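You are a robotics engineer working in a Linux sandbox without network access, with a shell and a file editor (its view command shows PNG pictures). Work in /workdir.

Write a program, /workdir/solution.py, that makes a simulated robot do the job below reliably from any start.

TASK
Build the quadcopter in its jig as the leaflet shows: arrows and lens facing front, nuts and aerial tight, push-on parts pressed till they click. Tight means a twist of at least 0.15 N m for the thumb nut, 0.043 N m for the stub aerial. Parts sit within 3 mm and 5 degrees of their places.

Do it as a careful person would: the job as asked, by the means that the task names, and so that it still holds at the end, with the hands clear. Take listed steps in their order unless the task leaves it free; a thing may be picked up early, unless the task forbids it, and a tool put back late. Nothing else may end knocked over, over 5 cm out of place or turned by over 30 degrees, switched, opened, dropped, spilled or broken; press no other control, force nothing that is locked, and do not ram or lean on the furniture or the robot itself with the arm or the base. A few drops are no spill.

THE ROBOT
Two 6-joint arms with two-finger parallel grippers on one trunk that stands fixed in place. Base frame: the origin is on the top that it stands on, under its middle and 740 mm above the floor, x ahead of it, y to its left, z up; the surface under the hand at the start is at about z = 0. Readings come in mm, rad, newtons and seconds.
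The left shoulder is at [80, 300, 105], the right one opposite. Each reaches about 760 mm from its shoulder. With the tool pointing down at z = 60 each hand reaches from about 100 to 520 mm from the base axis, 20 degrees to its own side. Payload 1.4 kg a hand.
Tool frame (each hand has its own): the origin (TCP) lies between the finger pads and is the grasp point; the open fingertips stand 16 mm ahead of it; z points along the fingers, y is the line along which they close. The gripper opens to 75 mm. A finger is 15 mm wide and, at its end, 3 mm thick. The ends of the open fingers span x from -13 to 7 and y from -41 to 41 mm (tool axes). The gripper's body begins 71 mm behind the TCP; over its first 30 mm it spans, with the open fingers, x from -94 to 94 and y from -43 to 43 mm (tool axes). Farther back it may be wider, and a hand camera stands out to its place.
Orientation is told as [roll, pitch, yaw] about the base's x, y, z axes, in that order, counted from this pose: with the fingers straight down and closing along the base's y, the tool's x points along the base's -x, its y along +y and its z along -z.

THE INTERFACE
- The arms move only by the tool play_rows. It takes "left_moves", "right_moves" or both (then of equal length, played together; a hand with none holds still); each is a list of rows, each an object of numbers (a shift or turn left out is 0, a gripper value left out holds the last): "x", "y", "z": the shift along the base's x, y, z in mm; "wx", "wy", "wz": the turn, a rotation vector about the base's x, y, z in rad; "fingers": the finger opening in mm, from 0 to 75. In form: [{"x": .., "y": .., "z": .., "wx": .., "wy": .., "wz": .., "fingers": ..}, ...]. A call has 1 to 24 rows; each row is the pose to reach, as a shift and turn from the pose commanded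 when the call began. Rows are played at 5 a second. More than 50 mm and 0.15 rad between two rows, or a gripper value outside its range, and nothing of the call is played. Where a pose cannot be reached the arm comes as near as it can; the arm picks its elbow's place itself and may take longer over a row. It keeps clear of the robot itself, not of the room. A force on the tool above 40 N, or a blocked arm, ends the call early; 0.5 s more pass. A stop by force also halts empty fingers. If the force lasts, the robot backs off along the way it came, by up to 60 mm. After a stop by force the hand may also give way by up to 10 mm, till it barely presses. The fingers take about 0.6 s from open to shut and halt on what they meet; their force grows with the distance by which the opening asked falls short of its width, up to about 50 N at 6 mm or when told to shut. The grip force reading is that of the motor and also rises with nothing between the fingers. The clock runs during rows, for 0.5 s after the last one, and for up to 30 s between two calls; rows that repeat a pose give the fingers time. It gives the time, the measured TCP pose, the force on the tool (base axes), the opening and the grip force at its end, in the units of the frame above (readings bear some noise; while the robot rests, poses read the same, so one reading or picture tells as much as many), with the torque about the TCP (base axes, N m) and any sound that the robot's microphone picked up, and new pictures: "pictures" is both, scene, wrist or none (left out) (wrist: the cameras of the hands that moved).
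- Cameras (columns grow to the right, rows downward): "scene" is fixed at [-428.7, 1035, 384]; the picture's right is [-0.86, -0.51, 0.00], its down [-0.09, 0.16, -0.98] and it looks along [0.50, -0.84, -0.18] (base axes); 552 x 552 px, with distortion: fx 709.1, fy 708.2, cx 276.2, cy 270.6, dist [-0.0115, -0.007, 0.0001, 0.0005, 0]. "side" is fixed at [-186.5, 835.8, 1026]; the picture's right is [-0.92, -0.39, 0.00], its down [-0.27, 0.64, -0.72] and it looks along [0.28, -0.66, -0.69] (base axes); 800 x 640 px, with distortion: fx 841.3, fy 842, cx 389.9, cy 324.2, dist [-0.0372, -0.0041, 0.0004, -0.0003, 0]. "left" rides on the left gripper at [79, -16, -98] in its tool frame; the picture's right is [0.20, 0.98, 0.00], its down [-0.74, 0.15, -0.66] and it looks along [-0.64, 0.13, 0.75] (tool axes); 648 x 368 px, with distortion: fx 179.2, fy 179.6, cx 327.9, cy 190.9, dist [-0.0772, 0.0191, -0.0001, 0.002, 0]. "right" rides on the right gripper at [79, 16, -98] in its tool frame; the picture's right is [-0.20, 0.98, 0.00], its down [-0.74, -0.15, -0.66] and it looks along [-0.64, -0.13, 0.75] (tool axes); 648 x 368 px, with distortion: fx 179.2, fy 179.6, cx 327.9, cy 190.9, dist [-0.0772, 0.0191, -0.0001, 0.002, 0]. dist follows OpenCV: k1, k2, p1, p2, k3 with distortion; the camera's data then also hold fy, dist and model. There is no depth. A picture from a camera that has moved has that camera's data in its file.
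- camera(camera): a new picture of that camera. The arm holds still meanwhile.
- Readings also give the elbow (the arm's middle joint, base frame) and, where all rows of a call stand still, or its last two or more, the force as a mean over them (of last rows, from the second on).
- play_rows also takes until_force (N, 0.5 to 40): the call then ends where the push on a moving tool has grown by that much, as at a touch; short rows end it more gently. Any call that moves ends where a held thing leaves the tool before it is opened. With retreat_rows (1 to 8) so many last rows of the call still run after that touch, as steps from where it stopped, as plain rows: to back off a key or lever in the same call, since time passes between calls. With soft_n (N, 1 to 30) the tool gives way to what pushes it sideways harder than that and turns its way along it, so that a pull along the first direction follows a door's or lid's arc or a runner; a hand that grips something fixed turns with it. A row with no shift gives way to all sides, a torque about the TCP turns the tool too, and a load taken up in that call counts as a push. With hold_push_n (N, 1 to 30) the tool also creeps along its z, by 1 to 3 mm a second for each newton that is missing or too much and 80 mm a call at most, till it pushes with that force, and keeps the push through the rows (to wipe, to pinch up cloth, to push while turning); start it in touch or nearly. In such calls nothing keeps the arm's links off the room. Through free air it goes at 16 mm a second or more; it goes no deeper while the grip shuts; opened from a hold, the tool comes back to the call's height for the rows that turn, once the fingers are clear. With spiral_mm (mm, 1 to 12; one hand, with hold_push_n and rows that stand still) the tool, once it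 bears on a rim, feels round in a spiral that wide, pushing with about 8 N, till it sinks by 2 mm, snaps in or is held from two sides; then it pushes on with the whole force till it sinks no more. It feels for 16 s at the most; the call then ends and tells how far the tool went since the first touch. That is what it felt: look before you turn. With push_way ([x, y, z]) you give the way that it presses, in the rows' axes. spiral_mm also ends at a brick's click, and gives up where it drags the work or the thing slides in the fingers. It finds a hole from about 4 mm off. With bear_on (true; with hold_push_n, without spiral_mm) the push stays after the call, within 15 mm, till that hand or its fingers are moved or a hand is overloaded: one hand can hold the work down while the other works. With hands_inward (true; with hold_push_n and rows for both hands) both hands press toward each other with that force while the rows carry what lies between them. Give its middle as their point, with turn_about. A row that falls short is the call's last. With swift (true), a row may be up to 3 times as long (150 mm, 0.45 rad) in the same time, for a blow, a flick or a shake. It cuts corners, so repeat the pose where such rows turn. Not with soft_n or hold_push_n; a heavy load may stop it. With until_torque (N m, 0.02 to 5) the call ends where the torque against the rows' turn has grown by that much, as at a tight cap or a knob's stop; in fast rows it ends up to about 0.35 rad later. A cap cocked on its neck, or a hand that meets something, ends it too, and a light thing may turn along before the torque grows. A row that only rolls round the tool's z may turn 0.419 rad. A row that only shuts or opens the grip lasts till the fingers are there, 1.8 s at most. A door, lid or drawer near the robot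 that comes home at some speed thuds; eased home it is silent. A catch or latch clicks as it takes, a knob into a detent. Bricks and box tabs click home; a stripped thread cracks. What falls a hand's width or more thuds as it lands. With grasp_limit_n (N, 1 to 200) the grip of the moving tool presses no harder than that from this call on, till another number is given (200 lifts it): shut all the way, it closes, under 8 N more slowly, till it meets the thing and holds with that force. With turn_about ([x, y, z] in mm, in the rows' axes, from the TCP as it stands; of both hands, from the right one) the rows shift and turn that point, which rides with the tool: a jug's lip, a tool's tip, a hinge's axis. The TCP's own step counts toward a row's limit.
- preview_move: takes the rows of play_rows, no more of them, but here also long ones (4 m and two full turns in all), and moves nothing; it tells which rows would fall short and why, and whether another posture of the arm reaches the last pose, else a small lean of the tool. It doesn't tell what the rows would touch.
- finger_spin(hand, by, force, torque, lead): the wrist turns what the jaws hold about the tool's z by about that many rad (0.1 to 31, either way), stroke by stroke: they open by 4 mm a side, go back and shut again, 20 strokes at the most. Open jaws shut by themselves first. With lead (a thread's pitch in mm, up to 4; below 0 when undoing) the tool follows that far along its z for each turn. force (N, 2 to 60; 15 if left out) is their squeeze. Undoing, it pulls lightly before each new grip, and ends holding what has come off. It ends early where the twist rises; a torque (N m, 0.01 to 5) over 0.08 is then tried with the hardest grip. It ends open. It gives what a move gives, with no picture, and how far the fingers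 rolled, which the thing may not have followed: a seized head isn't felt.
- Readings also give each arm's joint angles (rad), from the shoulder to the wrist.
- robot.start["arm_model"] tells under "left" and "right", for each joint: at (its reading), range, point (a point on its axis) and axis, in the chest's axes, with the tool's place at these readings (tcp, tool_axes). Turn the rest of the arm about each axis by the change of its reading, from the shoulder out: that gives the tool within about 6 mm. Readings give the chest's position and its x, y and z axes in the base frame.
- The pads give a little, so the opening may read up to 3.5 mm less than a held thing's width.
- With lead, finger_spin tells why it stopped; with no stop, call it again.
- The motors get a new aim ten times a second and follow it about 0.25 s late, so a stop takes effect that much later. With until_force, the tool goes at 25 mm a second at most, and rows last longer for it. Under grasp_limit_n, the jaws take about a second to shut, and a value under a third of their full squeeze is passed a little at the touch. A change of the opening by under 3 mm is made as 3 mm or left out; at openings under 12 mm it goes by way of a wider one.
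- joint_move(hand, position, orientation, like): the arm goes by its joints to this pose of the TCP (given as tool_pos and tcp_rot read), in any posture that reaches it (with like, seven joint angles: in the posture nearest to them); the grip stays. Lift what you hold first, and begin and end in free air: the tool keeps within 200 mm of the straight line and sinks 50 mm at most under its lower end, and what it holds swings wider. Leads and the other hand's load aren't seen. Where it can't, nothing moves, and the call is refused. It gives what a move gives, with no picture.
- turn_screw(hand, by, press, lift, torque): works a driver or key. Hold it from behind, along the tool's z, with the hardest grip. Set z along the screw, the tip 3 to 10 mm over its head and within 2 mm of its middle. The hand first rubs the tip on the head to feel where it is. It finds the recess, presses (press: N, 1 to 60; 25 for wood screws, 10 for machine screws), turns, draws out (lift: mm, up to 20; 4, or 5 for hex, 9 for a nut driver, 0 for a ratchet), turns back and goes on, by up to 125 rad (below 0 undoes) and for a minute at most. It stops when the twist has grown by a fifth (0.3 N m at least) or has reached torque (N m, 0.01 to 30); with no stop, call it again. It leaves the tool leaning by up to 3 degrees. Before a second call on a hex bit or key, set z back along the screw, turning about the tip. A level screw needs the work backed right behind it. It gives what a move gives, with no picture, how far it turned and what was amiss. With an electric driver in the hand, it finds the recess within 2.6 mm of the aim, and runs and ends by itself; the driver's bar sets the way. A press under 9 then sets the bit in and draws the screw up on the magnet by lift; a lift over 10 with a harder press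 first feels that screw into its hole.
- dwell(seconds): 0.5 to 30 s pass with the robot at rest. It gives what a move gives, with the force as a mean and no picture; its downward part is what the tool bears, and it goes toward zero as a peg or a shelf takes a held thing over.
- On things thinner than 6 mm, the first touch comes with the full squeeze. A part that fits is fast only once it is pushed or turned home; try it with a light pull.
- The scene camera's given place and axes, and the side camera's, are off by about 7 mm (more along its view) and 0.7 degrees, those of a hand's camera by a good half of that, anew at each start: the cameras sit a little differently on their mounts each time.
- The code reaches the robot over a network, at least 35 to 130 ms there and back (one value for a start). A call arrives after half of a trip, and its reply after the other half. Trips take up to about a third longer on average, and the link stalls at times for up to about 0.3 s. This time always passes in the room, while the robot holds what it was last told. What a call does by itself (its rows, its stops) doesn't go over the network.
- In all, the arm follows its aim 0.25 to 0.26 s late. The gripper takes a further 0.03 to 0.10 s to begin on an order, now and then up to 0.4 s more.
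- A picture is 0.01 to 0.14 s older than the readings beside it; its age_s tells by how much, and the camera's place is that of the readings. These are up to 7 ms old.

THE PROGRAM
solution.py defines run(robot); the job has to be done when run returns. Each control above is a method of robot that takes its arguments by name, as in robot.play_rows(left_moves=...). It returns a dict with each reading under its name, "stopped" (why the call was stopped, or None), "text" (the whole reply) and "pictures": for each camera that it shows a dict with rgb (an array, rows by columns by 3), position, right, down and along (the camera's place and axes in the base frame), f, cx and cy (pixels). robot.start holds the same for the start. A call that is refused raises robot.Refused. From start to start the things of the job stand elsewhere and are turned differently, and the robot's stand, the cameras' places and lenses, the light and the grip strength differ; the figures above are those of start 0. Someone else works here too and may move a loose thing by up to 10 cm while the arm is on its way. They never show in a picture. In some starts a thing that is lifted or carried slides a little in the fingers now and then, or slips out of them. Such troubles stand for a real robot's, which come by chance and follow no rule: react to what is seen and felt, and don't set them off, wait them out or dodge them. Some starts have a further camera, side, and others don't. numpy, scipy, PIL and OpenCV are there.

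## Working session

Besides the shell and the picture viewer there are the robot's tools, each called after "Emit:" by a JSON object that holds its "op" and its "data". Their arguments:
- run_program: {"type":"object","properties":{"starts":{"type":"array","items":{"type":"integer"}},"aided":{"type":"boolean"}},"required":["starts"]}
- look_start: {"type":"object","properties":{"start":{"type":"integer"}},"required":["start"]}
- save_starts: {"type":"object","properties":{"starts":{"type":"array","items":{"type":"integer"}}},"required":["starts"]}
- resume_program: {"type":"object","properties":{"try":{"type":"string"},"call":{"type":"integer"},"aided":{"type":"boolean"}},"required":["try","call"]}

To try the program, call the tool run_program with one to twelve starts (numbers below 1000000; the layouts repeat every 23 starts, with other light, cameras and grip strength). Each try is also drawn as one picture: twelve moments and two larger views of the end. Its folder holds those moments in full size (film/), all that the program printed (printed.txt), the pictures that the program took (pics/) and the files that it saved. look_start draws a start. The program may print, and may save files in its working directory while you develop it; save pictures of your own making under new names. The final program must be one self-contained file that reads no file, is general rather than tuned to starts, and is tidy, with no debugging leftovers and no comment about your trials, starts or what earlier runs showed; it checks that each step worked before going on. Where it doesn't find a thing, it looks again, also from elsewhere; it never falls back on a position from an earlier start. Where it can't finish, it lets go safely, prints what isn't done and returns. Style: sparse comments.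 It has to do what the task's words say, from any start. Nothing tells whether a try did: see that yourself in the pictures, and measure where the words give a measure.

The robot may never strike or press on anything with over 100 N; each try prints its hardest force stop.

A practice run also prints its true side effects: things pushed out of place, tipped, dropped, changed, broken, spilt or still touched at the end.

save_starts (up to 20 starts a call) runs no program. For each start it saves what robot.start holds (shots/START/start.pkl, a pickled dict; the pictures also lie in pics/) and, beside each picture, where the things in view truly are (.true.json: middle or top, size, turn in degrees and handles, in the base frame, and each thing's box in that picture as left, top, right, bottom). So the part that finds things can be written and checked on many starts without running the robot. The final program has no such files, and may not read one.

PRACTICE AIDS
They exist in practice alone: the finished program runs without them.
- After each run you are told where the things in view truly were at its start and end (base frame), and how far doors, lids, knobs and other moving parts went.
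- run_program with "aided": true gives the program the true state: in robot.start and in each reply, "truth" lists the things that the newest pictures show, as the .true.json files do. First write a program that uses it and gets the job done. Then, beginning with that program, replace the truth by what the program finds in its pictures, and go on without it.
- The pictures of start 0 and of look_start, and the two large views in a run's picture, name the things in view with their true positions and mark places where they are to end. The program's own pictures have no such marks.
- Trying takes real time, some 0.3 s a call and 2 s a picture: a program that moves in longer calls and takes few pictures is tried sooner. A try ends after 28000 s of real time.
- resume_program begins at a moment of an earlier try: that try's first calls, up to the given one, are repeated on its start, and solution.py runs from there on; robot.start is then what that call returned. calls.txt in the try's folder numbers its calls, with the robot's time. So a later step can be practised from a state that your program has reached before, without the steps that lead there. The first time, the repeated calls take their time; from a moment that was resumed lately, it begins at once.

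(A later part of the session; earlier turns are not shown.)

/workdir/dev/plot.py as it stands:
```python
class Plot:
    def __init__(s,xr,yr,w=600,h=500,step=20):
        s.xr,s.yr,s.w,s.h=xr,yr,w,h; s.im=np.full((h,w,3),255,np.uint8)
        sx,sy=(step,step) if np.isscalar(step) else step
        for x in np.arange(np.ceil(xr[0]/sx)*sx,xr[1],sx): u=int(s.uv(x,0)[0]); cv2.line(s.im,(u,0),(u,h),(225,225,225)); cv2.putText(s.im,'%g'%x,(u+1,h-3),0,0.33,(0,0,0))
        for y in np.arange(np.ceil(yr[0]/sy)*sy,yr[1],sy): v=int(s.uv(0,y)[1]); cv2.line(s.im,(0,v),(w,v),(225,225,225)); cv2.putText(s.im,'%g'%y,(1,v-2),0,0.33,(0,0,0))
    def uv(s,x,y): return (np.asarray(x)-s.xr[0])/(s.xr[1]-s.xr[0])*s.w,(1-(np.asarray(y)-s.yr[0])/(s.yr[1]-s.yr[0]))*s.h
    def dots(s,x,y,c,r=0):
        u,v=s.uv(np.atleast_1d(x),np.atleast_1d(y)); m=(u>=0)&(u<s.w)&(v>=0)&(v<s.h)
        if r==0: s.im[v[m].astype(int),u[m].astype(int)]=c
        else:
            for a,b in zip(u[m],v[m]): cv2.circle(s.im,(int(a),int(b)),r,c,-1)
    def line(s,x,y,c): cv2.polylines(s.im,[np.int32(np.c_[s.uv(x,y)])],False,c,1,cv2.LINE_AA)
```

```bash
cd /workdir && cat src/l_fit.py src/g_hand.py
```

```text
# ---------------------------------------------------------------- fitting parts

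Thread = collections.namedtuple('Thread', 'length pitch twist')
THREADS = {NUT: Thread(5.0, 0.8, 0.22), AERIAL: Thread(2.1, 0.7, 0.08)}
PROPS = (TEAL_PROP, ORANGE_PROP)
PUSHED = (CONTROLLER, DOME, NOSE, PUCK, *PROPS)
PLAY_IN_JIG = spread_of((0.7, 0.7, 0.05), (0.05, 0.05, 1.2))
PLAY_ON_STUDS = spread_of((1.8, 1.8, 0.1), (0.1, 0.1, 2))
TRIALS = [(0, 0), (0, 0), (0, 0), (1.5, 0), (-1.5, 0), (0, 1.5), (0, -1.5)]
STIRS = [(4, 2.5), (6, 3)]
BOXES = {BATTERY: (14.35, 28, 0), NOSE: (9.9, 10.95, 0)}
# How a box goes into its pocket: its lean, and its lowest corner's offset outwards and over the rim.
LEANING = [(0.25, -2, 3), (0.25, -2, -3.3), (0.25, 3.3, -3.3), (0, 3, -4.3)]
SLACK = 1.4


def arc(a, b, step):
    """Angles from a to b that slow down at the end."""
    shares = np.linspace(0, 1, int(abs(b - a) / step) + 2)[1:-1]
    return a + (b - a) * np.r_[shares, (shares[-1:] + 3) / 4, 1]


class Fitter(Handler):
    """Brings held parts to their seats.

    fast lists the parts that can no longer shift on the base plate; host is the one of them that is to carry the next.
    sighted holds the last seen poses of the host, the base plate and the jig, as the hand reckons them.
    """

    def __init__(self, cell):
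        super().__init__(cell)
        self.fast, self.host, self.frame, self.sighted = [], None, PLATE, []

    def aim_at(self, host, but=None):
        own = inv(self.cell.jig.T)
        solids = [s.moved(own @ part.T) for part in self.fast if part not in (host, but) for s in part.model.solids]
        self.host, self.frame = host, Model(PLATE.solids + solids, 1.5)

    def jig_scene(self, but=None):
        jig = self.cell.jig
        rest = [part for part in self.cell.standing(but)[1:] if part not in self.fast]
        return ([Body(self.host.model, self.host.T, PLAY_ON_STUDS)] if self.host else []) + [
            Body(self.frame, jig.T, PLAY_IN_JIG), Body(STAND, jig.T), *backdrop(rest, jig.T[:3, 3], 200)]

    def sight(self, hand):
        """The correction to the hand's own reckoning, from a look at the jig, and how far its load has slid."""
        view, scene = self.cell.look(hand), self.jig_scene()
        view.spread, expected = spread_of(1.5, 0.3), scene[0].T
        view.riders += [(hand.load.model, hand.grip)] if hand.load else []
        fit([view], scene, (4, 2.5, 1.5))
        note('jig', view, scene[0], gap_between(view.T, hand.camera()), gap_between(scene[0].T, expected))
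        view.spread, view.riders = None, view.riders[:1]
        self.sighted = [hand.camera() @ inv(view.T) @ body.T for body in scene[:3]]
        return expected @ inv(self.sighted[0]), self.check_grip(hand, view, scene) if hand.load else 0

    def height(self, hand, goal, bias):
        return self.held_at(hand, bias)[2, 3] - goal[2, 3]

    def stir(self, hand, aim, bias, reach, press):
        """Slides the held part round on what it has come to rest on, bearing down lightly, so that it drops in."""
        centre = self.tool_for(hand, shifted(aim, (self.height(hand, aim, bias) - press) * UP), bias)
        way = [reach * share * rz(k * PI / 4 + reach)[0] for k, share in enumerate(np.linspace(0.4, 1, 20))]
        hand.play(hand.readings(np.array([shifted(centre, shift) for shift in way])))
        note(' stirred', gap_between(self.held_at(hand, bias), aim), hand)

    def lean_in(self, hand, aim, bias, attempt):
        """Slides a box's lowest corner into that of its pocket and stands it up there, if there is room to lean it."""
        kind, ways = hand.load.kind, []
        for out in np.c_[CORNERS, np.zeros(4)] if kind in BOXES else ():
            corner, axis = out * BOXES[kind], unit(np.cross(UP, out))
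            tools = np.array([self.tool_for(hand, aim @ pose(corner + push * out + (ENTRY[kind] + z) * UP, rot(lean * axis))
                                            @ pose(-corner), bias) for lean, push, z in LEANING])
            q = hand.readings(tools)
            if hand.slack(q).min() > 0.02 and self.cell.heights.room(hand.side, hand.frames(q[1:3]), hand.gap, 0).min() > -0.2:
                ways.append(tools)
        if ways:
            above, *inside = sorted(ways, key=lambda tools: tools[0, 2, 2])[attempt % len(ways)]
            hand.line(above)
            hand.settle(above, 0.8, 2)
            for tool in inside:
                hand.line(tool, 2)
                note(' lean', gap_between(hand.tool(), tool), hand)
        return bool(ways)

    def lower(self, hand, aim, bias, low, high):
        """Lowers the held part towards low, and tells whether it has got under high without slipping off sideways."""
        for stirring in (None, *STIRS):
            if stirring:
                self.stir(hand, aim, bias, *stirring)
            hand.line(self.tool_for(hand, shifted(aim, low * UP), bias), 2)
            note('lowered', gap_between(self.held_at(hand, bias), aim), hand, said(hand))
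            if self.height(hand, aim, bias) < high:
                return norm((self.held_at(hand, bias) - aim)[:2, 3]) < 3.6
        return False

    def entries(self, hand, goal, fussy):
        """Sets the held part onto what guides it, time after time; yields whenever it seems to have gone on."""
        kind = hand.load.kind
        entry, rest = ENTRY[kind], THREADS[kind].length if kind in THREADS else 1.2 * (kind in PUSHED)
        stages = [(entry - 5.5, entry - 2.5)] * (entry - rest > 6) + [(rest - 3, min(rest + 2.2, (rest + entry) / 2 - 0.2))]
        self.cell.travel(hand, hand.readings(self.tool_for(hand, shifted(goal, (entry + 9) * UP))))
        (bias, slid), misjudged = self.sight(hand), np.zeros(3)
        for attempt, trial in enumerate(TRIALS):
            if slid > 2.5 and fussy:
                raise Fault(f'the {kind.name} has slid in the fingers')
            aim = shifted(goal, np.r_[trial, 0])
            above = shifted(aim, (entry + 2.5) * UP)
            hand.line(self.tool_for(hand, above, bias))
            hand.settle(self.tool_for(hand, above, bias), 1.2, 1)
            bias, slid = self.sight(hand)
            bias = shifted(bias, -misjudged)
            if not self.lean_in(hand, aim, bias, attempt):
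                hand.settle(self.tool_for(hand, above, bias), 0.5, 4)
                note('lined up', gap_between(self.held_at(hand, bias), goal), misjudged)
            went_on = all(self.lower(hand, aim, bias, *stage) for stage in stages)
            # A part that comes to rest on top of its pins shows how the camera has misjudged the depth.
            off, ray = (self.held_at(hand, bias) - aim)[:3, 3], (goal - hand.camera())[:3, 3]
            if kind in (CONTROLLER, *PROPS) and 2.2 < off[2] < entry + 1.5 and norm(off[:2]) < 4.6:
                misjudged += 0.7 * (off[2] - entry + 1.5) * ray / ray[2]
            if went_on:
                yield bias, attempt
            hand.line(shifted(hand.tool(), (entry + 2.5 - self.height(hand, goal, bias)) * UP), 4)

    def push(self, hand, forces):
        """Pushes straight down, ever harder, till it clicks or the fingers slide."""
        start, sunk = hand.tool(), 0
        for force in forces:
            if self.clicked(hand) or sunk > 3.5 + 0.15 * force:
                break
            sunk = start[2, 3] - hand.bear_down(shifted(start, -sunk * UP), force)
            note(' push', force, 'sunk %.1f' % sunk, gap_between(hand.tool(), start), hand, said(hand))
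        hand.bear_down(shifted(start, -np.clip(sunk, 0, 1.5) * UP), 0.5)
        return self.clicked(hand)

    def clicked(self, hand):
        return any('snap' in sound or 'click' in sound for sound in hand.sounds)

    def press_from_above(self, hand, part):
        """Presses with the fingertips on a part that stands in its place."""
        gap = 7 * (part.kind in PROPS)
        top = part.model.corners[:, 2].max() - 0.3 * gap
        tools = np.array([pose((top + 6 * abs(np.sin(tilt))) * UP, rz(turn) @ ry(tilt) @ DOWN) @ pose(-FINGER_END * UP)
                          for tilt in np.arange(-3, 4) * 0.15 for turn in np.arange(24) * PI / 12])
        cost = Planner(self.cell, part, part.T).costs(hand, part.T[None], tools, gap, 60, 14)[:, 0]
        tool = part.T @ tools[(cost + np.nan_to_num(abs(hand.readings(part.T @ tools) - hand.q)).max(1)).argmin()]
        self.cell.travel(hand, hand.readings(shifted(tool, 14 * UP)))
        hand.fingers(gap)
        tool = inv(self.sight(hand)[0]) @ tool
        hand.line(shifted(tool, 4 * UP))
        hand.settle(shifted(tool, 4 * UP))
        hand.line(shifted(tool, -2 * UP), 2)
        self.push(hand, (9, 16, 21, 25, 29, 33))
        hand.rise(HOVER)
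        return self.clicked(hand)

    def turning(self, hand, kind, seat, seated):
        """The postures, by clockwise angle and height, that turn a part on its stud, and the angles' free range.

        seat and seated are the poses of the part and the tool at the thread's end, as the hand reckons them.
        """
        def postures(angles, heights):
            return hand.readings(np.array([pose(seat[:3, 3] + z * UP, rz(-a)) @ pose(-seat[:3, 3]) @ seated
                                           for a, z in np.broadcast(angles, heights)]))

        angles = np.arange(-4.2, 4.21, 0.1)
        q = postures(angles, 0)
        free = hand.slack(q) > 0.035
        free[free] = self.cell.heights.room(hand.side, hand.frames(q[free]), opening(HOLDS[kind][0], True), -1) > -0.2
        return (postures, angles[~free & (angles < -0.25)].max(initial=-4.2) + 0.1,
                angles[~free & (angles > 0.25)].min(initial=4.2) - 0.1)

    def screw(self, hand, kind, seat, seated, length):
        """Runs a part down so much of its thread, stroke by stroke, till the twist has risen twice at the same spot."""
        thread, width, wide = THREADS[kind], HOLDS[kind][0].width, opening(HOLDS[kind][0], True) - 1
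        postures, first, last = self.turning(hand, kind, seat, seated)
        home, whole = 2 * PI / thread.pitch * np.array([length, thread.length])
        angle, turned, rises, tight = 0, 0, 0, False
        while not tight and turned < 2 * whole and hand.gap > width - 6:
            near = rises or turned + last - angle > home - 2
            way = arc(angle, last, 0.09 if near else 0.24)
            heights = np.maximum(length - (turned + way - angle) * thread.pitch / 2 / PI, 0) - 2 * (turned < 5)
            rose = hand.play(postures(way, heights), swift=not near, until_torque=thread.twist * (1 if near else 1.5))
            reached = wrap(heading(seated) - heading(hand.tool()) - (angle + last) / 2) + (angle + last) / 2
            rises = (rises + 1 if reached - angle < 0.6 else 1) if rose else 0
            note(' stroke', 'turned %.2f' % (turned + reached - angle), hand, hand.reply[hand.side + '_torque'], said(hand)[:70])
            if rose and reached < last - 0.1:
                way = arc(reached, min(reached + 0.3, last), 0.06)
                hand.play(postures(way, heights[0]))
                reached = way[-1]
                note(' stroke', 'on', hand, hand.reply[hand.side + '_torque'], said(hand)[:70])
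            turned += reached - angle
            tight = rises > (1 if turned >= 0.9 * home else 5)
            if not tight:
                angle = max(first, reached - 1.3) if rose else first
                back = postures(np.r_[[reached] * 2, arc(reached, angle, 0.24), [angle] * 4], max(heights[-1], 0))
                hand.play(back, {0: wide, len(back) - 3: 0}, swift=True)
        hand.fingers(wide)
        hand.rise(HOVER)
        return tight

    def reach_round(self, hand, hold, T, grasp):
        """Brings the open fingers down round a fitted part, and returns its pose as the hand reckons it."""
        self.cell.travel(hand, hand.readings(shifted(T @ grasp, HOVER * UP)))
        hand.fingers(opening(hold, True))
        T = inv(self.sight(hand)[0]) @ T
        self.descend(hand, T @ grasp)
        return T

    def reach_round_thread(self, hand, part):
        hold, plan = HOLDS[part.kind][0], Planner(self.cell, part, part.T)
        grasp = grasps(part.kind, 0, hold)
        cost = plan.onward(hand, hold, grasp, 0)
        g, k = np.unravel_index(cost.argmin(), cost.shape)
        seat = self.reach_round(hand, hold, plan.places[k], grasp[g])
        return seat, seat @ grasp[g]

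    def screw_again(self, hand, part):
        poses = self.reach_round_thread(hand, part)
        hand.fingers(0)
        return self.screw(hand, part.kind, *poses, 0)

    def slacken(self, hand, nut):
        postures, first, last = self.turning(hand, NUT, *self.reach_round_thread(hand, nut))
        start = np.clip(first + SLACK, 0, last)
        ahead = np.r_[arc(0, start, 0.12), [start] * 4]
        hand.play(postures(np.r_[ahead, arc(start, max(start - SLACK, first), 0.12)], 0), {len(ahead) - 3: 0})
        hand.fingers(opening(HOLDS[NUT][0], True))
        hand.rise(HOVER)

    def straighten(self, arm, seat, stop):
        """Swings a loose motor arm to its seat on the base plate, and on to where it is with the plate at its stop."""
        hold, plan = HOLDS[ARM][-1], Planner(self.cell, arm, arm.T)
        grasp = grasps(ARM, 0, hold)
        cost = np.array([plan.costs(hand, arm.T[None], grasp, opening(hold, True), 30)[:, 0] for hand in self.cell.hands])
        h, g = np.unravel_index(cost.argmin(), cost.shape)
        if np.isfinite(cost[h, g]):
            hand = self.cell.hands[h]
            self.aim_at(arm)
            self.reach_round(hand, hold, arm.T, grasp[g])
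            hand.fingers(0)
            _, plate, jig = self.sighted
            for T in (plate, jig @ stop):
                hand.settle(T @ seat @ grasp[g], 0.4)
                note(' straightened', gap_between(hand.tool(), T @ seat @ grasp[g]), hand, gap_between(inv(jig) @ plate, stop))
            hand.fingers(opening(hold, True))
            hand.rise(HOVER)
            arm.T = self.cell.jig.T @ seat

    def fit_part(self, leg, fussy):
        """Fits the held part, and tells whether it has been felt or heard to go home."""
        hand, goal, part = leg.hand, leg.target, leg.hand.load
        hand.sounds = []
        for bias, attempt in self.entries(hand, goal, fussy):
            if part.kind in THREADS:
                seated = self.tool_for(hand, goal, bias)
                self.leave(hand, goal, 0, 'fitted')
                return self.screw(hand, part.kind, inv(bias) @ goal, seated, THREADS[part.kind].length)
            home = part.kind not in PUSHED or self.push(hand, (8, 13, 17, 20, 23))
            if home or self.height(hand, goal, bias) < 1 + attempt / 4:
                self.let_go(hand, opening(leg.hold, False), goal, 0, 'fitted')
                return home or self.clicked(hand)
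        raise Fault(f'the {part.kind.name} does not go into its place')

    def seen_in_place(self, view, part):
        seen, scene = Part(part.kind, part.T), self.jig_scene(part)
        seen.spread, view.spread = spread_of((1.5, 1.5, 1.5), (1, 1, 2)), spread_of(1.5, 0.3)
        fit([view], [*scene, seen], (4, 2.5, 1.5))
        judge(view, seen, scene)
        note('fitted', view, seen, gap_between(seen.T, scene[0].T @ inv(self.host.T if self.host else self.cell.jig.T) @ part.T))
        return seen.shown > 0.15 and seen.extent > 40 and seen.support + max(seen.match, 0) > 0.3

    def stays_in_place(self, hand, part):
        """Looks whether a part sits where it was left. It counts as lost only once it has been found elsewhere."""
        cell, views = self.cell, []
        for slant in (None, 0.2, 0.65):
            view = cell.look(hand) if slant is None else cell.look_at(hand, part.middle(), 190, slant)
            if view and self.seen_in_place(view, part):
                return True
            views += filter(None, [view])
        cell.find_again([part], views)
        if cell.missing(part.kind):
            cell.parts.append(part)
            cell.remap()
        return part in cell.parts

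    def swung_arms(self, views, scene):
        """The motor arms, each swung round its stud as suits the views best."""
        tries = []
        for swing in np.arange(-3, 4) * 2 * DEG:
            tries.append([])
            for seat in ARM_SEATS:
                T = scene[0].T @ seat @ pose((-STUD_TO_MOTOR, 0, 0), rz(swing)) @ pose((STUD_TO_MOTOR, 0, 0))
                way = 2 * DEG * np.r_[STUD_TO_MOTOR * T[:3, 1], UP]
                tries[-1].append(Body(ARM.model, T, spread_of((0.7, 0.7, 0.1), (0.1, 0.1, 0.4)) + np.outer(way, way)))
            fit(views, tries[-1] + [Body(body.model, body.T, tracked=False) for body in scene], (3, 2, 1.5))
        return [max(arms, key=lambda arm: arm.support) for arms in zip(*tries)]

    def measure(self, parts, hand):
        """Finds how the arms and the board truly sit on the base plate, and tells how that lies in the jig."""
        cell, jig = self.cell, self.cell.jig.T
        views = list(filter(None, (cell.look_at(hand, jig[:3, 3] + DECK * UP, 190, slant) for slant in (0.1, 0.65))))
        scene = [Body(self.frame, jig, PLAY_IN_JIG), Body(STAND, jig), Body(BOARD.model, parts[4].T, PLAY_ON_STUDS)]
        for view in views:
            view.spread = spread_of(1.5, 0.3)
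        fit(views, scene + [Body(ARM.model, arm.T, tracked=False) for arm in parts[:4]], (5, 3, 2, 1.5))
        for view in views:
            view.spread = None
        for part, body in zip(parts, self.swung_arms(views, scene) + scene[2:]):
            T = jig @ inv(scene[0].T) @ body.T
            note('measured', part.kind.name, body, gap_between(T, part.T))
            part.T = T
        cell.remap()
        return inv(jig) @ scene[0].T


# ---------------------------------------------------------------- one arm

BAND = np.array([0.15, 0.27, 0.2, 0.17, 0.17, 0.15]) * DEG
STIFFNESS = np.array([80., 80, 80, 10, 10, 10])
ROW_KEYS = ('x', 'y', 'z', 'wx', 'wy', 'wz')


class Fault(Exception):
    """A step went wrong, and may be tried again."""


class Moved(Fault):
    """A part no longer lies where it was seen."""


class GiveUp(Exception):
    """The job cannot be finished."""


class Hand:
    """An arm with its gripper and camera.

    q is what the joints read and aim what they were last told; friction keeps the two up to BAND apart.
    load is the part in the fingers and grip its pose in the camera's frame. failed lists postures that went wrong.
    """

    def __init__(self, robot, side, calibration):
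        self.robot, self.side, self.cal = robot, side, calibration
        self.q = self.load = self.hold = self.grip = self.held_gap = None
        self.sounds = []
        self.lag, self.finger_fits, self.table_colours, self.failed = 0.0, [], [], []
        self.read(robot.start)
        self.aim = self.q

    def read(self, reply):
        turn = Rotation.from_euler('xyz', reply[self.side + '_tcp_rot']).as_matrix() @ DOWN
        q = joints(self.side, pose(reply[self.side + '_tool_pos'], turn))
        q = np.where(np.isfinite(q), q, np.delete(reply[self.side + '_joint angles'], 2))
        if self.q is not None:
            self.lag = np.clip(self.lag + (q[0] - self.q[0]) / (0.08 * DEG), -1, 1)
        self.q, self.reply = q, reply
        self.sounds += [str(reply['heard'])] if reply.get('heard') else []
        self.gap, self.force = reply[self.side + '_finger_gap'], np.array(reply[self.side + '_force'])

    def frames(self, q=None):
        return self.cal.frames(self.side, self.q if q is None else q, self.lag)

    def tool(self, q=None):
        return self.frames(q)[..., -1, :, :] @ FLANGE

    def camera(self):
        return self.tool() @ self.cal.mount(self.side)

    def readings(self, T):
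        return self.cal.readings(self.side, T, self.lag)

    def slack(self, q):
        """Both the readings and the true angles have to stay within the joints' ranges."""
        return np.minimum(slack(q), slack(q + self.cal.errors[self.side][OFFSET]) - 0.02)

    def within_range(self, q):
        offset = self.cal.errors[self.side][OFFSET]
        return np.clip(q, JOINT_LOW + np.maximum(0.02 - offset, 0) + 0.03, JOINT_HIGH - np.maximum(0.02 + offset, 0) - 0.03)

    def play(self, aims, fingers=None, look=False, **how):
        """Plays joint aims as rows and tells why they were stopped, if they were. fingers maps rows to openings."""
        if not np.isfinite(aims).all():
            raise Fault(f'the {self.side} arm cannot reach there')
        jump = gap_between(forward(self.side, aims[0]), forward(self.side, self.aim))
        if max(norm(jump[:3]) / 49, norm(jump[3:]) / 0.145) > (3 if how.get('swift') else 1):
            self.ease(aims[0], 0)
        for k in range(0, len(aims), 24):
            start = forward(self.side, self.aim)
            steps = np.array([gap_between(T, start) for T in forward(self.side, aims[k:k + 24])])
            for before, step in zip(steps[:, 3:], steps[1:, 3:]):
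                step -= 2 * PI * unit(step) * (norm(step - before) > PI)
            rows = [dict(zip(ROW_KEYS, step.tolist())) for step in steps]
            for row, gap in (fingers or {}).items():
                if k <= row < k + 24:
                    rows[row - k]['fingers'] = float(gap)
            try:
                self.read(self.robot.play_rows(**{self.side + '_moves': rows}, pictures='wrist' if look else 'none', **how))
            except self.robot.Refused as refusal:
                raise Fault(f'a move was refused: {refusal}') from None
            stopped = self.reply['stopped'] or 'short' in self.reply['text'] and 'fell short'
            self.aim = self.q if stopped else aims[k:k + 24][-1]
            if self.load and self.gap < self.held_gap - 6:
                raise Fault(f'the {self.load.kind.name} has slipped out')
            if stopped:
                return stopped
        return None

    def sweep(self, q, stride=40):
        """Goes straight through joint space, easing in and out."""
        lead = np.where(abs(q - self.q) > 0.3 * DEG, np.sign(q - self.q) * BAND, np.clip(self.aim - self.q, -3 * BAND, 3 * BAND))
        T = forward(self.side, np.linspace(self.aim, q + lead, 21))
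        moves, turns = norm(np.diff(T[:, :3, 3], axis=0)), norm(norm(np.diff(T[:, :3, :3], axis=0))) / np.sqrt(2)
        steps = np.r_[0.4, np.ones(int(20 * max(moves.max() / stride, turns.max() / 0.125))), 0.6, 0.25, 0.06]
        aims = self.aim + (steps.cumsum() / steps.sum())[:, None] * (q + lead - self.aim)
        stopped = self.play(aims)
        if not stopped and abs(self.q - q).max() > 1.5 * DEG:
            stopped = self.play(np.array([self.aim] * 4))
        miss = gap_between(forward(self.side, q), forward(self.side, self.q))
        if stopped or norm(miss[:3]) > 12 or norm(miss[3:]) > 5 * DEG:
            note('held up', said(self), self.q, q, self)
            self.relax()
            raise Fault(f'the {self.side} arm was held up on its way')
        self.aim = self.aim + 0.4 * (self.q - q)

    def line(self, T, stride=10, **how):
        """Goes in a straight line to a true pose."""
        here = self.tool()
        step = gap_between(T, here)
        n = int(max(norm(step[:3]) / stride, norm(step[3:]) / 0.1)) + 1
        q = self.readings(np.array([nudged(here, step * k / n) for k in range(n + 1)]))
        if self.slack(q[1:]).min() < min(self.slack(q[0]), 0):
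            raise Fault(f'the {self.side} arm cannot reach there')
        way, lead = q[-1] - q[0], self.aim - self.q
        lead = np.where(abs(way) > 0.07 * DEG, np.sign(way) * np.maximum(np.sign(way) * lead, 0.8 * BAND), lead)
        return self.play(q[1:] + np.clip(lead, -3 * BAND, 3 * BAND), **how)

    def settle(self, T, within=0.7, tries=3):
        """Takes out what friction has left between the tool and a pose."""
        for _ in range(tries):
            miss = gap_between(T, self.tool())
            if norm(miss[:3] * [1, 1, 0.7]) < within and norm(miss[3:]) < within * DEG:
                break
            self.line(T)

    def rise(self, height):
        """Goes straight up, as far as the arm reaches."""
        ups = np.array([shifted(self.tool(), h * UP) for h in np.linspace(height, 1, 9)])
        within = self.slack(self.readings(ups)) > 0.002
        if within.any():
            self.line(ups[within.argmax()])

    def bear_down(self, T, force):
        """Pushes straight down on what holds the tool up at T, and tells how high the tool then truly is."""
        q = self.readings(T)
        frames = links(self.side, q)
        torques = force * np.cross(joint_axes(frames), forward(self.side, q)[:3, 3] - frames[:, :3, 3])[:, 2] / 1000
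        flex = torques * self.cal.errors[self.side][FLEX]
        self.ease(q - flex - torques / STIFFNESS)
        return self.tool(self.q + flex)[2, 3]

    def ease(self, aim, rest=2):
        """Shifts the aim gently, and waits there for so many rows."""
        step = gap_between(forward(self.side, aim), forward(self.side, self.aim))
        n = int(max(norm(step[:3]) / 8, norm(step[3:]) / 0.05)) + 1
        return self.play(np.vstack([np.linspace(self.aim, aim, n + 1)[1:]] + [aim] * rest))

    def relax(self):
        """Stops pressing on whatever the arm touches, and takes where it comes to rest as the aim."""
        self.ease(self.q)
        self.aim = self.q

    def fingers(self, gap):
        self.play(np.array([self.aim] * 3), {0: gap})

    def picture(self):
        self.play(self.aim[None], look=True)
        view = View(self.reply['pictures'][self.side], self.camera())
        view.side, view.q, view.lag, view.gap = self.side, self.q, self.lag, self.gap
        return view

    def find_mount(self, view):
        """Places the camera on the gripper by where it sees the open fingers."""
        seen, fingers = copy.copy(view), Body(gripper_model(round(self.gap)), np.eye(4))
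        seen.T, seen.spread, seen.riders = MOUNT[self.side], spread_of(2.6, 0.4), []
        fit([seen], [fingers], (7, 4, 2.5))
        if fingers.support > 0.55:
            self.finger_fits.append(gap_between(seen.T, MOUNT[self.side]))
            self.cal.set_mount(self.side, np.median(self.finger_fits, 0), seen.doubt)
```

```bash
cd /workdir && cat dev/common.py dev/full.py dev/meas.py; cat /tmp/t2.py; nproc; free -g | head -2
```

```text
import pickle,time,os,sys,traceback,types,glob,resource
np.set_printoptions(precision=2,suppress=True,linewidth=170)
SOL=types.ModuleType('sol'); sys.modules['sol']=SOL
for _n,_v in list(globals().items()):
    if isinstance(_v,type) and _v.__module__==__name__ or _n in ('Hold','Leg','Step','Thread'): _v.__module__='sol'; setattr(SOL,_n,_v)
SHARED={k.name:k for k in KINDS+[JIG]}; SHARED.update({'m '+k.name:k.model for k in KINDS+[JIG]}); SHARED.update(plate=PLATE,stand=STAND); NAME={id(k.model):k.name for k in KINDS+[JIG]}; NAME.update({id(PLATE):'plate',id(STAND):'stand'})
class TimeUp(BaseException): pass
class Counted:
    cap=1e9
    def __init__(s,robot,n=0): s.robot,s.n,s.start,s.Refused=robot,n,robot.start,robot.Refused; s.t=robot.start.get('time_s',0)
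    def __getattr__(s,name):
        def call(**k):
            if s.t>s.cap: s.cap=1e9; raise TimeUp()
            r=getattr(s.robot,name)(**k); s.n+=1; s.t=r.get('time_s',s.t); return r
        return call
def save_state(c,robot,tag):
    class P(pickle.Pickler):
        def persistent_id(s,o):
            if o is robot: return 'robot'
            if isinstance(o,Heights) or o is c.top or any(o is h.reply for h in c.hands): return 'none'
            if isinstance(o,(Kind,Model)):
                for n,v in SHARED.items():
                    if v is o: return n
    with open('ck_%d_%s.pkl'%(robot.n,tag),'wb') as f: P(f).dump(c)
def load_state(path,robot):
    class U(pickle.Unpickler):
        def persistent_load(s,n): return robot if n=='robot' else None if n=='none' else SHARED[n]
    c=U(open(path,'rb')).load(); c.lay_ground()
    for h in c.hands:
        for k,v in dict(failed=[],sounds=[],hold=None).items(): h.__dict__.setdefault(k,v)
    if robot:
        for h in c.hands: h.read(robot.start)
    return c
def resume(robot,folder,n):
    robot=Counted(robot,n); return load_state(glob.glob('/workdir/runs/%s/ck_%d_*.pkl'%(folder,n))[0],robot),robot
def slim(v):
    d={k:x for k,x in v.__dict__.items() if k not in ('exposure','riders','free')}
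    d['gain'],d['light']=v.exposure.gain,np.float16(v.exposure.light[::2,::2]); return d
def put(name,x):
    if not os.environ.get('NOPUT'):
        with open(name,'ab') as f: pickle.dump(x,f)
def get_all(name):
    out=[]
    with open(name,'rb') as f:
        while True:
            try: out.append(pickle.load(f))
            except Exception: return out[0] if len(out)==1 and isinstance(out[0],list) else out
def dump_views(views):
    for v in views: put('views.pkl',slim(v))
NOTES=[0]; CURRENT=[None,None]
def note(tag,*a):
    out=[tag]
    hs=[x for x in a if isinstance(x,Hand)]
    if hs and CURRENT[0] and tag.strip() in ('lowered','stroke','push','stirred') and 'truth' in hs[0].reply: a=a+('TRUE',tr(hs[0],CURRENT[0],CURRENT[1]))
    for x in a:
        if isinstance(x,View):
            put('notes.pkl',(tag,slim(x),[(NAME.get(id(b.model),'plate'),b.T) for b in a if isinstance(b,Body)])); out.append('#%d'%NOTES[0]); NOTES[0]+=1
        elif isinstance(x,Body): out.append('sup %.2f ext %d'%(x.support,x.extent)+(' match %.2f shown %.2f'%(x.match,x.shown) if hasattr(x,'match') else ''))
        elif isinstance(x,Hand): out.append('gap %.1f F %s'%(x.gap,x.force.round(1)))
        elif isinstance(x,np.ndarray) and x.shape==(6,) and abs(x[3:]).max()<0.2 and (x<0).any(): out.append(str(np.r_[x[:3],x[3:]/DEG].round(1)))
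        else: out.append(str(x))
    print(*out)
def best_leg(c,kind,goal):
    plans=[Planner(c,p,goal) for p in c.parts if p.kind is kind and p.state=='loose']
    for P in sorted(plans,key=lambda P:getattr(P.best_leg(),'cost',99)):
        leg=P.first_leg()
        if leg: break
    return leg,P.part
def said(h):
    t=h.reply['text'].split('\n'); return ' | '.join(l for l in t if not l.startswith(('left_','right_','chest','time_s','left joints','right joints')))
def quiet(): sys.stdout=open('log.txt','w',1)
_play=Hand.play
def _logged(self,aims,fingers=None,look=False,**how):
    a0,q0,r=self.aim,self.q,'raised'
    try: r=_play(self,aims,fingers,look,**how); return r
    finally:
        R=self.reply
        put('plays.pkl',dict(side=self.side,a0=a0,q0=q0,aims=np.array(aims),q=self.q,how=how,stopped=r,force=self.force,torque=np.array(R[self.side+'_torque']),t=R['time_s'],n=getattr(self.robot,'n',0),said=said(self),fingers=fingers,gap=self.gap))
Hand.play=_logged
_picture=Hand.picture
def _pic(self):
    v=_picture(self); v.call=getattr(self.robot,'n',0); v.hash=int(v.exposure.raw[::3,::3].sum()); return v
Hand.picture=_pic
def tr(h,name,near):
    L=[t for t in h.reply.get('truth',[]) if name in t['name']]
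    L.sort(key=lambda t:norm(np.array(t['centre'][:2])-near[:2]))
    return [L[0][k] for k in ('centre','yaw','tilt')] if L else None
def jac(side,q):
    fr=links(side,q); T=fr[-1]@FLANGE; ax=joint_axes(fr)
    return np.c_[np.cross(ax,T[:3,3]-fr[:,:3,3])/1000,ax]
def rss(): return resource.getrusage(resource.RUSAGE_SELF).ru_maxrss//1024
def checkpoint(job):
    c=job.cell; r=c.hands[0].robot; c.dev=(job.done,job.fast,job.doubts); save_state(c,r,'s%d'%len(job.done)); print('## step',len(job.done),'call',r.n,'t %.0f cpu %.0f rss %d'%(r.t,time.process_time(),rss()))
def job_of(c):
    job=Job(c)
    if isinstance(getattr(c,'dev',None),tuple) and len(c.dev)>=2:
        job.done,job.fast=c.dev[0],c.dev[1] or []
        if len(c.dev)>2: job.doubts=c.dev[2]
    return job
_fit_part=Fitter.fit_part
def _fp(self,leg,fussy):
    CURRENT[:]=leg.hand.load.kind.name,leg.target[:3,3]; print('goal',leg.target[:3,3].round(1)); return _fit_part(self,leg,fussy)
Fitter.fit_part=_fp
_do_step=Job.do_step
def _ds(self,step):
    try: return _do_step(self,step)
    except GiveUp as e:
        print('!!!! GIVEUP',e)
        if any(h.load for h in self.cell.hands) or len(self.done)<5 or 'MOCK' in os.environ: raise
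        return Part(step.kind,self.goal(step))
Job.do_step=_ds
def finish_run(job):
    try:
        if job.cell.jig is None:
            job.cell.take_stock(); print('missing',[k.name for k in KINDS if job.cell.missing(k)]); checkpoint(job)
        job.build(); job.look_over()
        print('ALL DONE',job.doubts)
    except BaseException: traceback.print_exc(file=sys.stdout)
    try: job.finish()
    except BaseException: traceback.print_exc(file=sys.stdout)
    print('END t %.0f cpu %.0f rss %d'%(job.cell.hands[0].robot.t,time.process_time(),rss()))
def run(robot):
    quiet(); robot=Counted(robot); robot.cap=3800
    finish_run(Job(Cell(robot)))
exec(open('dev/lib.py').read())
def views_at(folder,cell,calls):
    P={p['n']:p for p in get_all('runs/%s/plays.pkl'%folder)}
    J={f:json.load(open(f)) for f in glob.glob('runs/%s/pics/*.json'%folder)}
    out=[]
    for n in calls:
        p=P[n]; C=forward(p['side'],p['q'])@MOUNT[p['side']]
        fs=[f for f in J if p['side'] in f and 'position' in J[f]]
        f=min(fs,key=lambda f:norm(np.array(J[f]['position'])-C[:3,3])+50*norm(np.array(J[f]['along'])-C[:3,2])+0.02*abs(int(os.path.basename(f).split('_')[0])-1.15*n))
        h=cell.hands[SIDES.index(p['side'])]
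        v=View(dict(J[f],rgb=cv2.imread(f[:-4]+'png')[...,::-1]),np.eye(4)); v.side,v.q,v.lag,v.gap=p['side'],p['q'],0,p['gap']; v.file=f
        cell.place_view(v); cell.tone(h,v); out.append(v)
    return out
def measure_views(folder,tag):
    n=int(os.path.basename(glob.glob('runs/%s/ck_*_%s.pkl'%(folder,tag))[0]).split('_')[1]); cell=load_ck(folder,tag)
    P=[p['n'] for p in get_all('runs/%s/plays.pkl'%folder) if p['n']<=n and len(p['aims'])==1 and not p['fingers']][-2:]
    return cell,views_at(folder,cell,P)
if __name__=='__main__':
    ims=[]
    for a in sys.argv[1:]:
        folder,tag=a.split(':'); cell,views=measure_views(folder,tag); parts=cell.dev[0][:5]
        print([v.file for v in views])
        scene=[Body(PLATE,cell.jig.T,PLAY_IN_JIG),Body(STAND,cell.jig.T)]; seen=[Body(p.model,cell.jig.T@s.seat,PLAY_ON_STUDS) for p,s in zip(parts,STEPS)]
        for v in views: v.spread=spread_of(1.5,0.3)
        E=fit(views,scene+seen,(5,3,2,1.5))
        print([(round(b.support,2),int(b.extent)) for b in seen])
        for v,e in zip(views,E): ims+=[draw(v,None,2,(130,0,520,368)),draw(v,e,2,(130,0,520,368))]
    montage(ims,2)
exec(open('dev/lib.py').read())
for f in sorted(glob.glob('runs/0[34]*/log.txt')):
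    if 'slipped out' not in open(f).read(): continue
    d=os.path.dirname(f); P=get_all(d+'/plays.pkl'); names=[l.split('the ')[1].split(' has')[0] for l in open(f) if 'slipped out' in l]
    for k,p in enumerate(P):
        if p['stopped']=='raised' and p['gap']<8 and 'left' in p['said'] or p['stopped']=='raised' and P[k-1]['gap']-p['gap']>5:
            j=k
            while j>0 and not (P[j]['fingers'] and 0 in P[j]['fingers'].values()): j-=1
            print(d[5:],names.pop(0) if names else '?','grasp at',forward(P[j]['side'],P[j]['q'])[:3,3].round(),'slip at',forward(p['side'],p['q'])[:3,3].round(),'dt %.1f'%(p['t']-P[j]['t']),'calls',k-j,p['said'][:110])
2
               total        used        free      shared  buff/cache   available
Mem:               3           0           3           0           0           3
```

```bash
cd /workdir && for f in runs/04[345]_*/log.txt; do echo "$(basename $(dirname $f)): $(awk '/^== dome/{p=1} /^== battery/{p=0} p' $f | grep '^ push' | awk '{printf "%s/%s ", $2,$4}')"; done; python /tmp/t2.py | tail -40
```

```text
043_start73: 
044_start101: 8/-0.7 13/-0.9 17/-1.0 20/-0.5 
044_start81: 8/0.7 13/0.9 17/1.5 20/2.5 
044_start82: 8/0.6 13/0.8 17/0.8 20/1.8 
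044_start83: 8/2.1 13/2.4 17/3.5 
044_start84: 8/0.6 13/1.2 17/2.0 20/3.2 
044_start85: 8/0.4 13/0.7 17/1.7 
044_start86: 8/0.4 13/1.3 17/2.5 
044_start87: 8/0.7 13/1.5 17/1.6 20/2.8 
044_start88: 8/-0.2 13/-0.2 17/0.0 20/0.8 
044_start89: 8/-0.1 13/0.1 17/0.1 20/1.1 
044_start90: 8/-0.1 13/-0.1 17/0.1 20/0.9 
044_start91: 8/0.7 13/1.2 17/1.8 20/3.2 
045_start100: 8/0.3 13/0.4 17/0.8 20/1.0 23/3.1 
045_start103: 8/-0.2 13/-0.1 17/-0.0 20/0.3 
045_start105: 8/0.3 13/0.6 17/1.3 20/2.4 
045_start107: 8/0.9 13/1.2 17/1.9 20/2.9 
045_start108: 8/1.0 13/2.1 17/2.7 20/3.9 
045_start109: 8/0.2 13/0.8 17/1.1 20/2.2 
045_start111: 8/0.3 13/0.6 17/0.8 20/2.0 
045_start112: 8/0.2 13/0.5 17/1.5 
045_start114: 8/1.7 13/2.6 17/3.4 20/4.8 
045_start93: 8/0.7 13/1.6 17/2.2 20/4.4 23/5.4 9/1.3 16/2.5 21/4.7 25/5.1 29/10.1 9/1.2 16/2.7 21/4.6 25/5.3 29/10.2 9/1.8 16/2.6 21/3.4 25/5.4 29/10.2 
045_start96: 8/-0.2 13/-0.0 17/0.9 
045_start98: 
036_start72 motor arm grasp at [170. 312.  18.] slip at [243. 291.  77.] dt 3.7 calls 3 stopped in row 5 (left hand): the held thing left the tool; the commanded pose is now the measured one
044_start86 motor arm grasp at [169.  28.  20.] slip at [276. -24.  72.] dt 4.6 calls 3 stopped in row 10 (right hand): the held thing left the tool; the commanded pose is now the measured one
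044_start86 motor arm grasp at [226. -35.  21.] slip at [227. -35.  43.] dt 2.3 calls 2 stopped in row 3 (right hand): the held thing left the tool; the commanded pose is now the measured one
044_start90 motor arm grasp at [527. 393.  16.] slip at [177. 120.  43.] dt 7.7 calls 4 stopped in row 17 (left hand): the held thing left the tool; the commanded pose is now the measured one
045_start105 orange propeller grasp at [ 354. -294.   20.] slip at [ 355. -294.   43.] dt 2.1 calls 2 
045_start108 motor arm grasp at [226. 292.  21.] slip at [226. 293.  43.] dt 2.4 calls 2 stopped in row 3 (left hand): the held thing left the tool; the commanded pose is now the measured one
045_start108 positioning puck grasp at [ 346. -237.   20.] slip at [ 339. -202.   50.] dt 3.6 calls 3 stopped in row 4 (right hand): the held thing left the tool; the commanded pose is now the measured one
045_start108 teal propeller grasp at [ 187. -229.   17.] slip at [181.  -0.  42.] dt 4.8 calls 3 stopped in row 10 (right hand): the held thing left the tool; the commanded pose is now the measured one
045_start112 thumb nut grasp at [277. 311.  23.] slip at [377. 162.  90.] dt 4.0 calls 3 stopped in row 7 (left hand): the held thing left the tool; the commanded pose is now the measured one
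045_start98 motor arm grasp at [435. 233.  15.] slip at [406. 188.  66.] dt 6.3 calls 4 stopped in row 11 (left hand): the held thing left the tool; the commanded pose is now the measured one
```

```bash
cd /workdir && cat dev/lib.py | head -70; grep -n -B6 -A12 'slipped out' runs/045_start98/log.txt | cut -c1-170; ls runs/045_start98/*.pkl; ls runs/045_start98/pics | wc -l
```

```text
import glob as _g, os as _os
for f in sorted(_g.glob(_os.environ.get('SRC','/workdir/src')+'/[a-y]_*.py'))+['/workdir/dev/tools.py','/workdir/dev/plot.py']: exec(compile(open(f).read(),f,'exec'))
def toolT(e,h): return pose(e[h+'_tool_pos'],Rotation.from_euler('xyz',e[h+'_tcp_rot']).as_matrix()@DOWN)
class NoRobot:
    start=pickle.load(open('/workdir/shots/0/start.pkl','rb'))
def truth(s):
    th={}
    for f in glob.glob(f'/workdir/shots/{s%23}/pics/*.true.json'):
        for x in json.load(open(f))['things']: th[(x['name'],tuple(x['centre']))]=x
    return list(th.values())
def load_layout(s):
    D=pickle.load(open(f'/workdir/dev/layout{s}.pkl','rb')); c=Cell(NoRobot()); c.cal.errors=D['errors']; c.jig=Body(JIG.model,D['jig'])
    c.table,c.table_turn,c.leaflet=D['table']; c.measured=c.surveyed=True
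    K={k.name:k for k in KINDS}; c.parts=[Part(K[n],T,r) for n,r,T in D['parts']]
    for h in c.hands: h.q=h.aim=PARKED
    c.lay_ground(); return c
exec(compile(open('/workdir/dev/common.py').read(),'common','exec'))
_os.environ['NOPUT']='1'
def load_ck(folder,n): return load_state(glob.glob('/workdir/runs/%s/ck_%s*.pkl'%(folder,'%d_'%n if isinstance(n,int) else '*_'+n))[0],None)
def find_pic(folder,d):
    fs=[f for f in sorted(glob.glob('/workdir/runs/%s/pics/*_%s.png'%(folder,d['side'])),key=lambda f:abs(int(os.path.basename(f).split('_')[0])-1.3*d['call']))]
    for f in fs:
        if f not in HASH: HASH[f]=int(cv2.imread(f)[::3,::3].sum())
        if HASH[f]==d['hash']: return cv2.imread(f)[...,::-1].copy()
HASH={}
def view_of(d,folder):
    v=object.__new__(View); d=dict({'gap':75},**d); v.riders=[]
    if 'raw' in d: v.exposure=Exposure(np.uint8(d.pop('raw')))
    else: v.exposure=Exposure(find_pic(folder,d),d.pop('gain'),d.pop('light'))
    v.__dict__.update(d); v.riders=[(gripper_model(round(v.gap)),inv(MOUNT[v.side]))]; return v
class load_notes:
    def __init__(s,folder): s.folder=folder; s.L=get_all('/workdir/runs/%s/notes.pkl'%folder)
    def __len__(s): return len(s.L)
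    def __getitem__(s,k): tag,d,b=s.L[k]; return tag,view_of(d,s.folder),b
def load_views(folder): return [view_of(d,folder) for d in get_all('/workdir/runs/%s/views.pkl'%folder)]
1-missing []
2-## step 0 call 68 t 180 cpu 53 rss 270
3-== motor arm [430. 187.] left last cost 2.0 pen 0.0 tilt 0/0 t 180.2
4-hover #0 sup 0.63 ext 762 match 0.46 shown 1.00 [ 0.5 -0.1  0.   0.  -0.  -0.8] gap 29.9 F [ 0.5 -0.2 -1. ]
5-closed #1 sup 0.48 ext 800 match 0.42 shown 0.98 [ 1.1 -1.  -0.   0.   0.   0.3] gap 15.2 F [ 0.2 -0.1  0.8] [ 2.2  0.2 -0.5 -0.   0.1  0.2]
6-goal [475.5 100.8  30. ]
7:Trying again: the motor arm has slipped out.
8-== motor arm [239. 102.] left last cost 2.1 pen 0.0 tilt 0/0 t 462.5
9-hover #2 sup 0.66 ext 516 match 0.30 shown 1.00 [ 1.9 -0.4 -0.   0.   0.  -0.3] gap 29.9 F [ 0.8 -1.6 -0.2]
10-closed #3 sup 0.62 ext 303 match 0.22 shown 0.67 [-0.  -0.1  0.  -0.  -0.   0.1] gap 15.2 F [ 1.5 -0.3  1.8] [-0.3  1.1 -0.3 -0.1 -0.2 -0.1]
11-goal [475.5 100.8  30. ]
12-jig #4 sup 0.63 ext 2260 [ 0.  -0.4  0.1 -0.1  0.1 -0.2] [ 0.1 -0.1  0.   0.  -0.   0. ]
13-held #5 sup 0.62 ext 273 match 0.25 shown 0.67 [-0.1 -0.  -0.1  0.  -0.   0. ] [0.74 0.62] slid 0.0
14-jig #6 sup 0.63 ext 2366 [ 0.  -0.4  0.4 -0.1  0.1 -0.1] [ 0.1 -0.2  0.   0.  -0.  -0. ]
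15-held #7 sup 0.63 ext 273 match 0.24 shown 0.67 [-0.1 -0.  -0.1  0.  -0.  -0. ] [0.75 0.63] slid 0.0
16-lined up [-0.4  0.3 23.6 -0.  -0.1  0.2] [0. 0. 0.]
17-lowered [-0.4  1.4 12.4 -0.1  0.3  0.2] gap 15.2 F [ 0.1 -2.1 -0.8]  TRUE [[437.0, 74.0, 57.0], 45.0, 1]
18-lowered [ 0.   0.3 -0.4  0.1  0.2 -0.1] gap 15.2 F [0.9 0.5 2.7]  TRUE [[438.0, 74.0, 44.0], 45.0, 0]
19-fitted #8 sup 0.57 ext 407 match 0.32 shown 0.92 [ 0.5  0.5  0.1 -0.2 -0.  -0.3]
runs/045_start98/ck_176_s1.pkl
runs/045_start98/ck_206_s2.pkl
runs/045_start98/ck_239_s3.pkl
runs/045_start98/ck_68_s0.pkl
runs/045_start98/notes.pkl
runs/045_start98/plays.pkl
runs/045_start98/views.pkl
312
```

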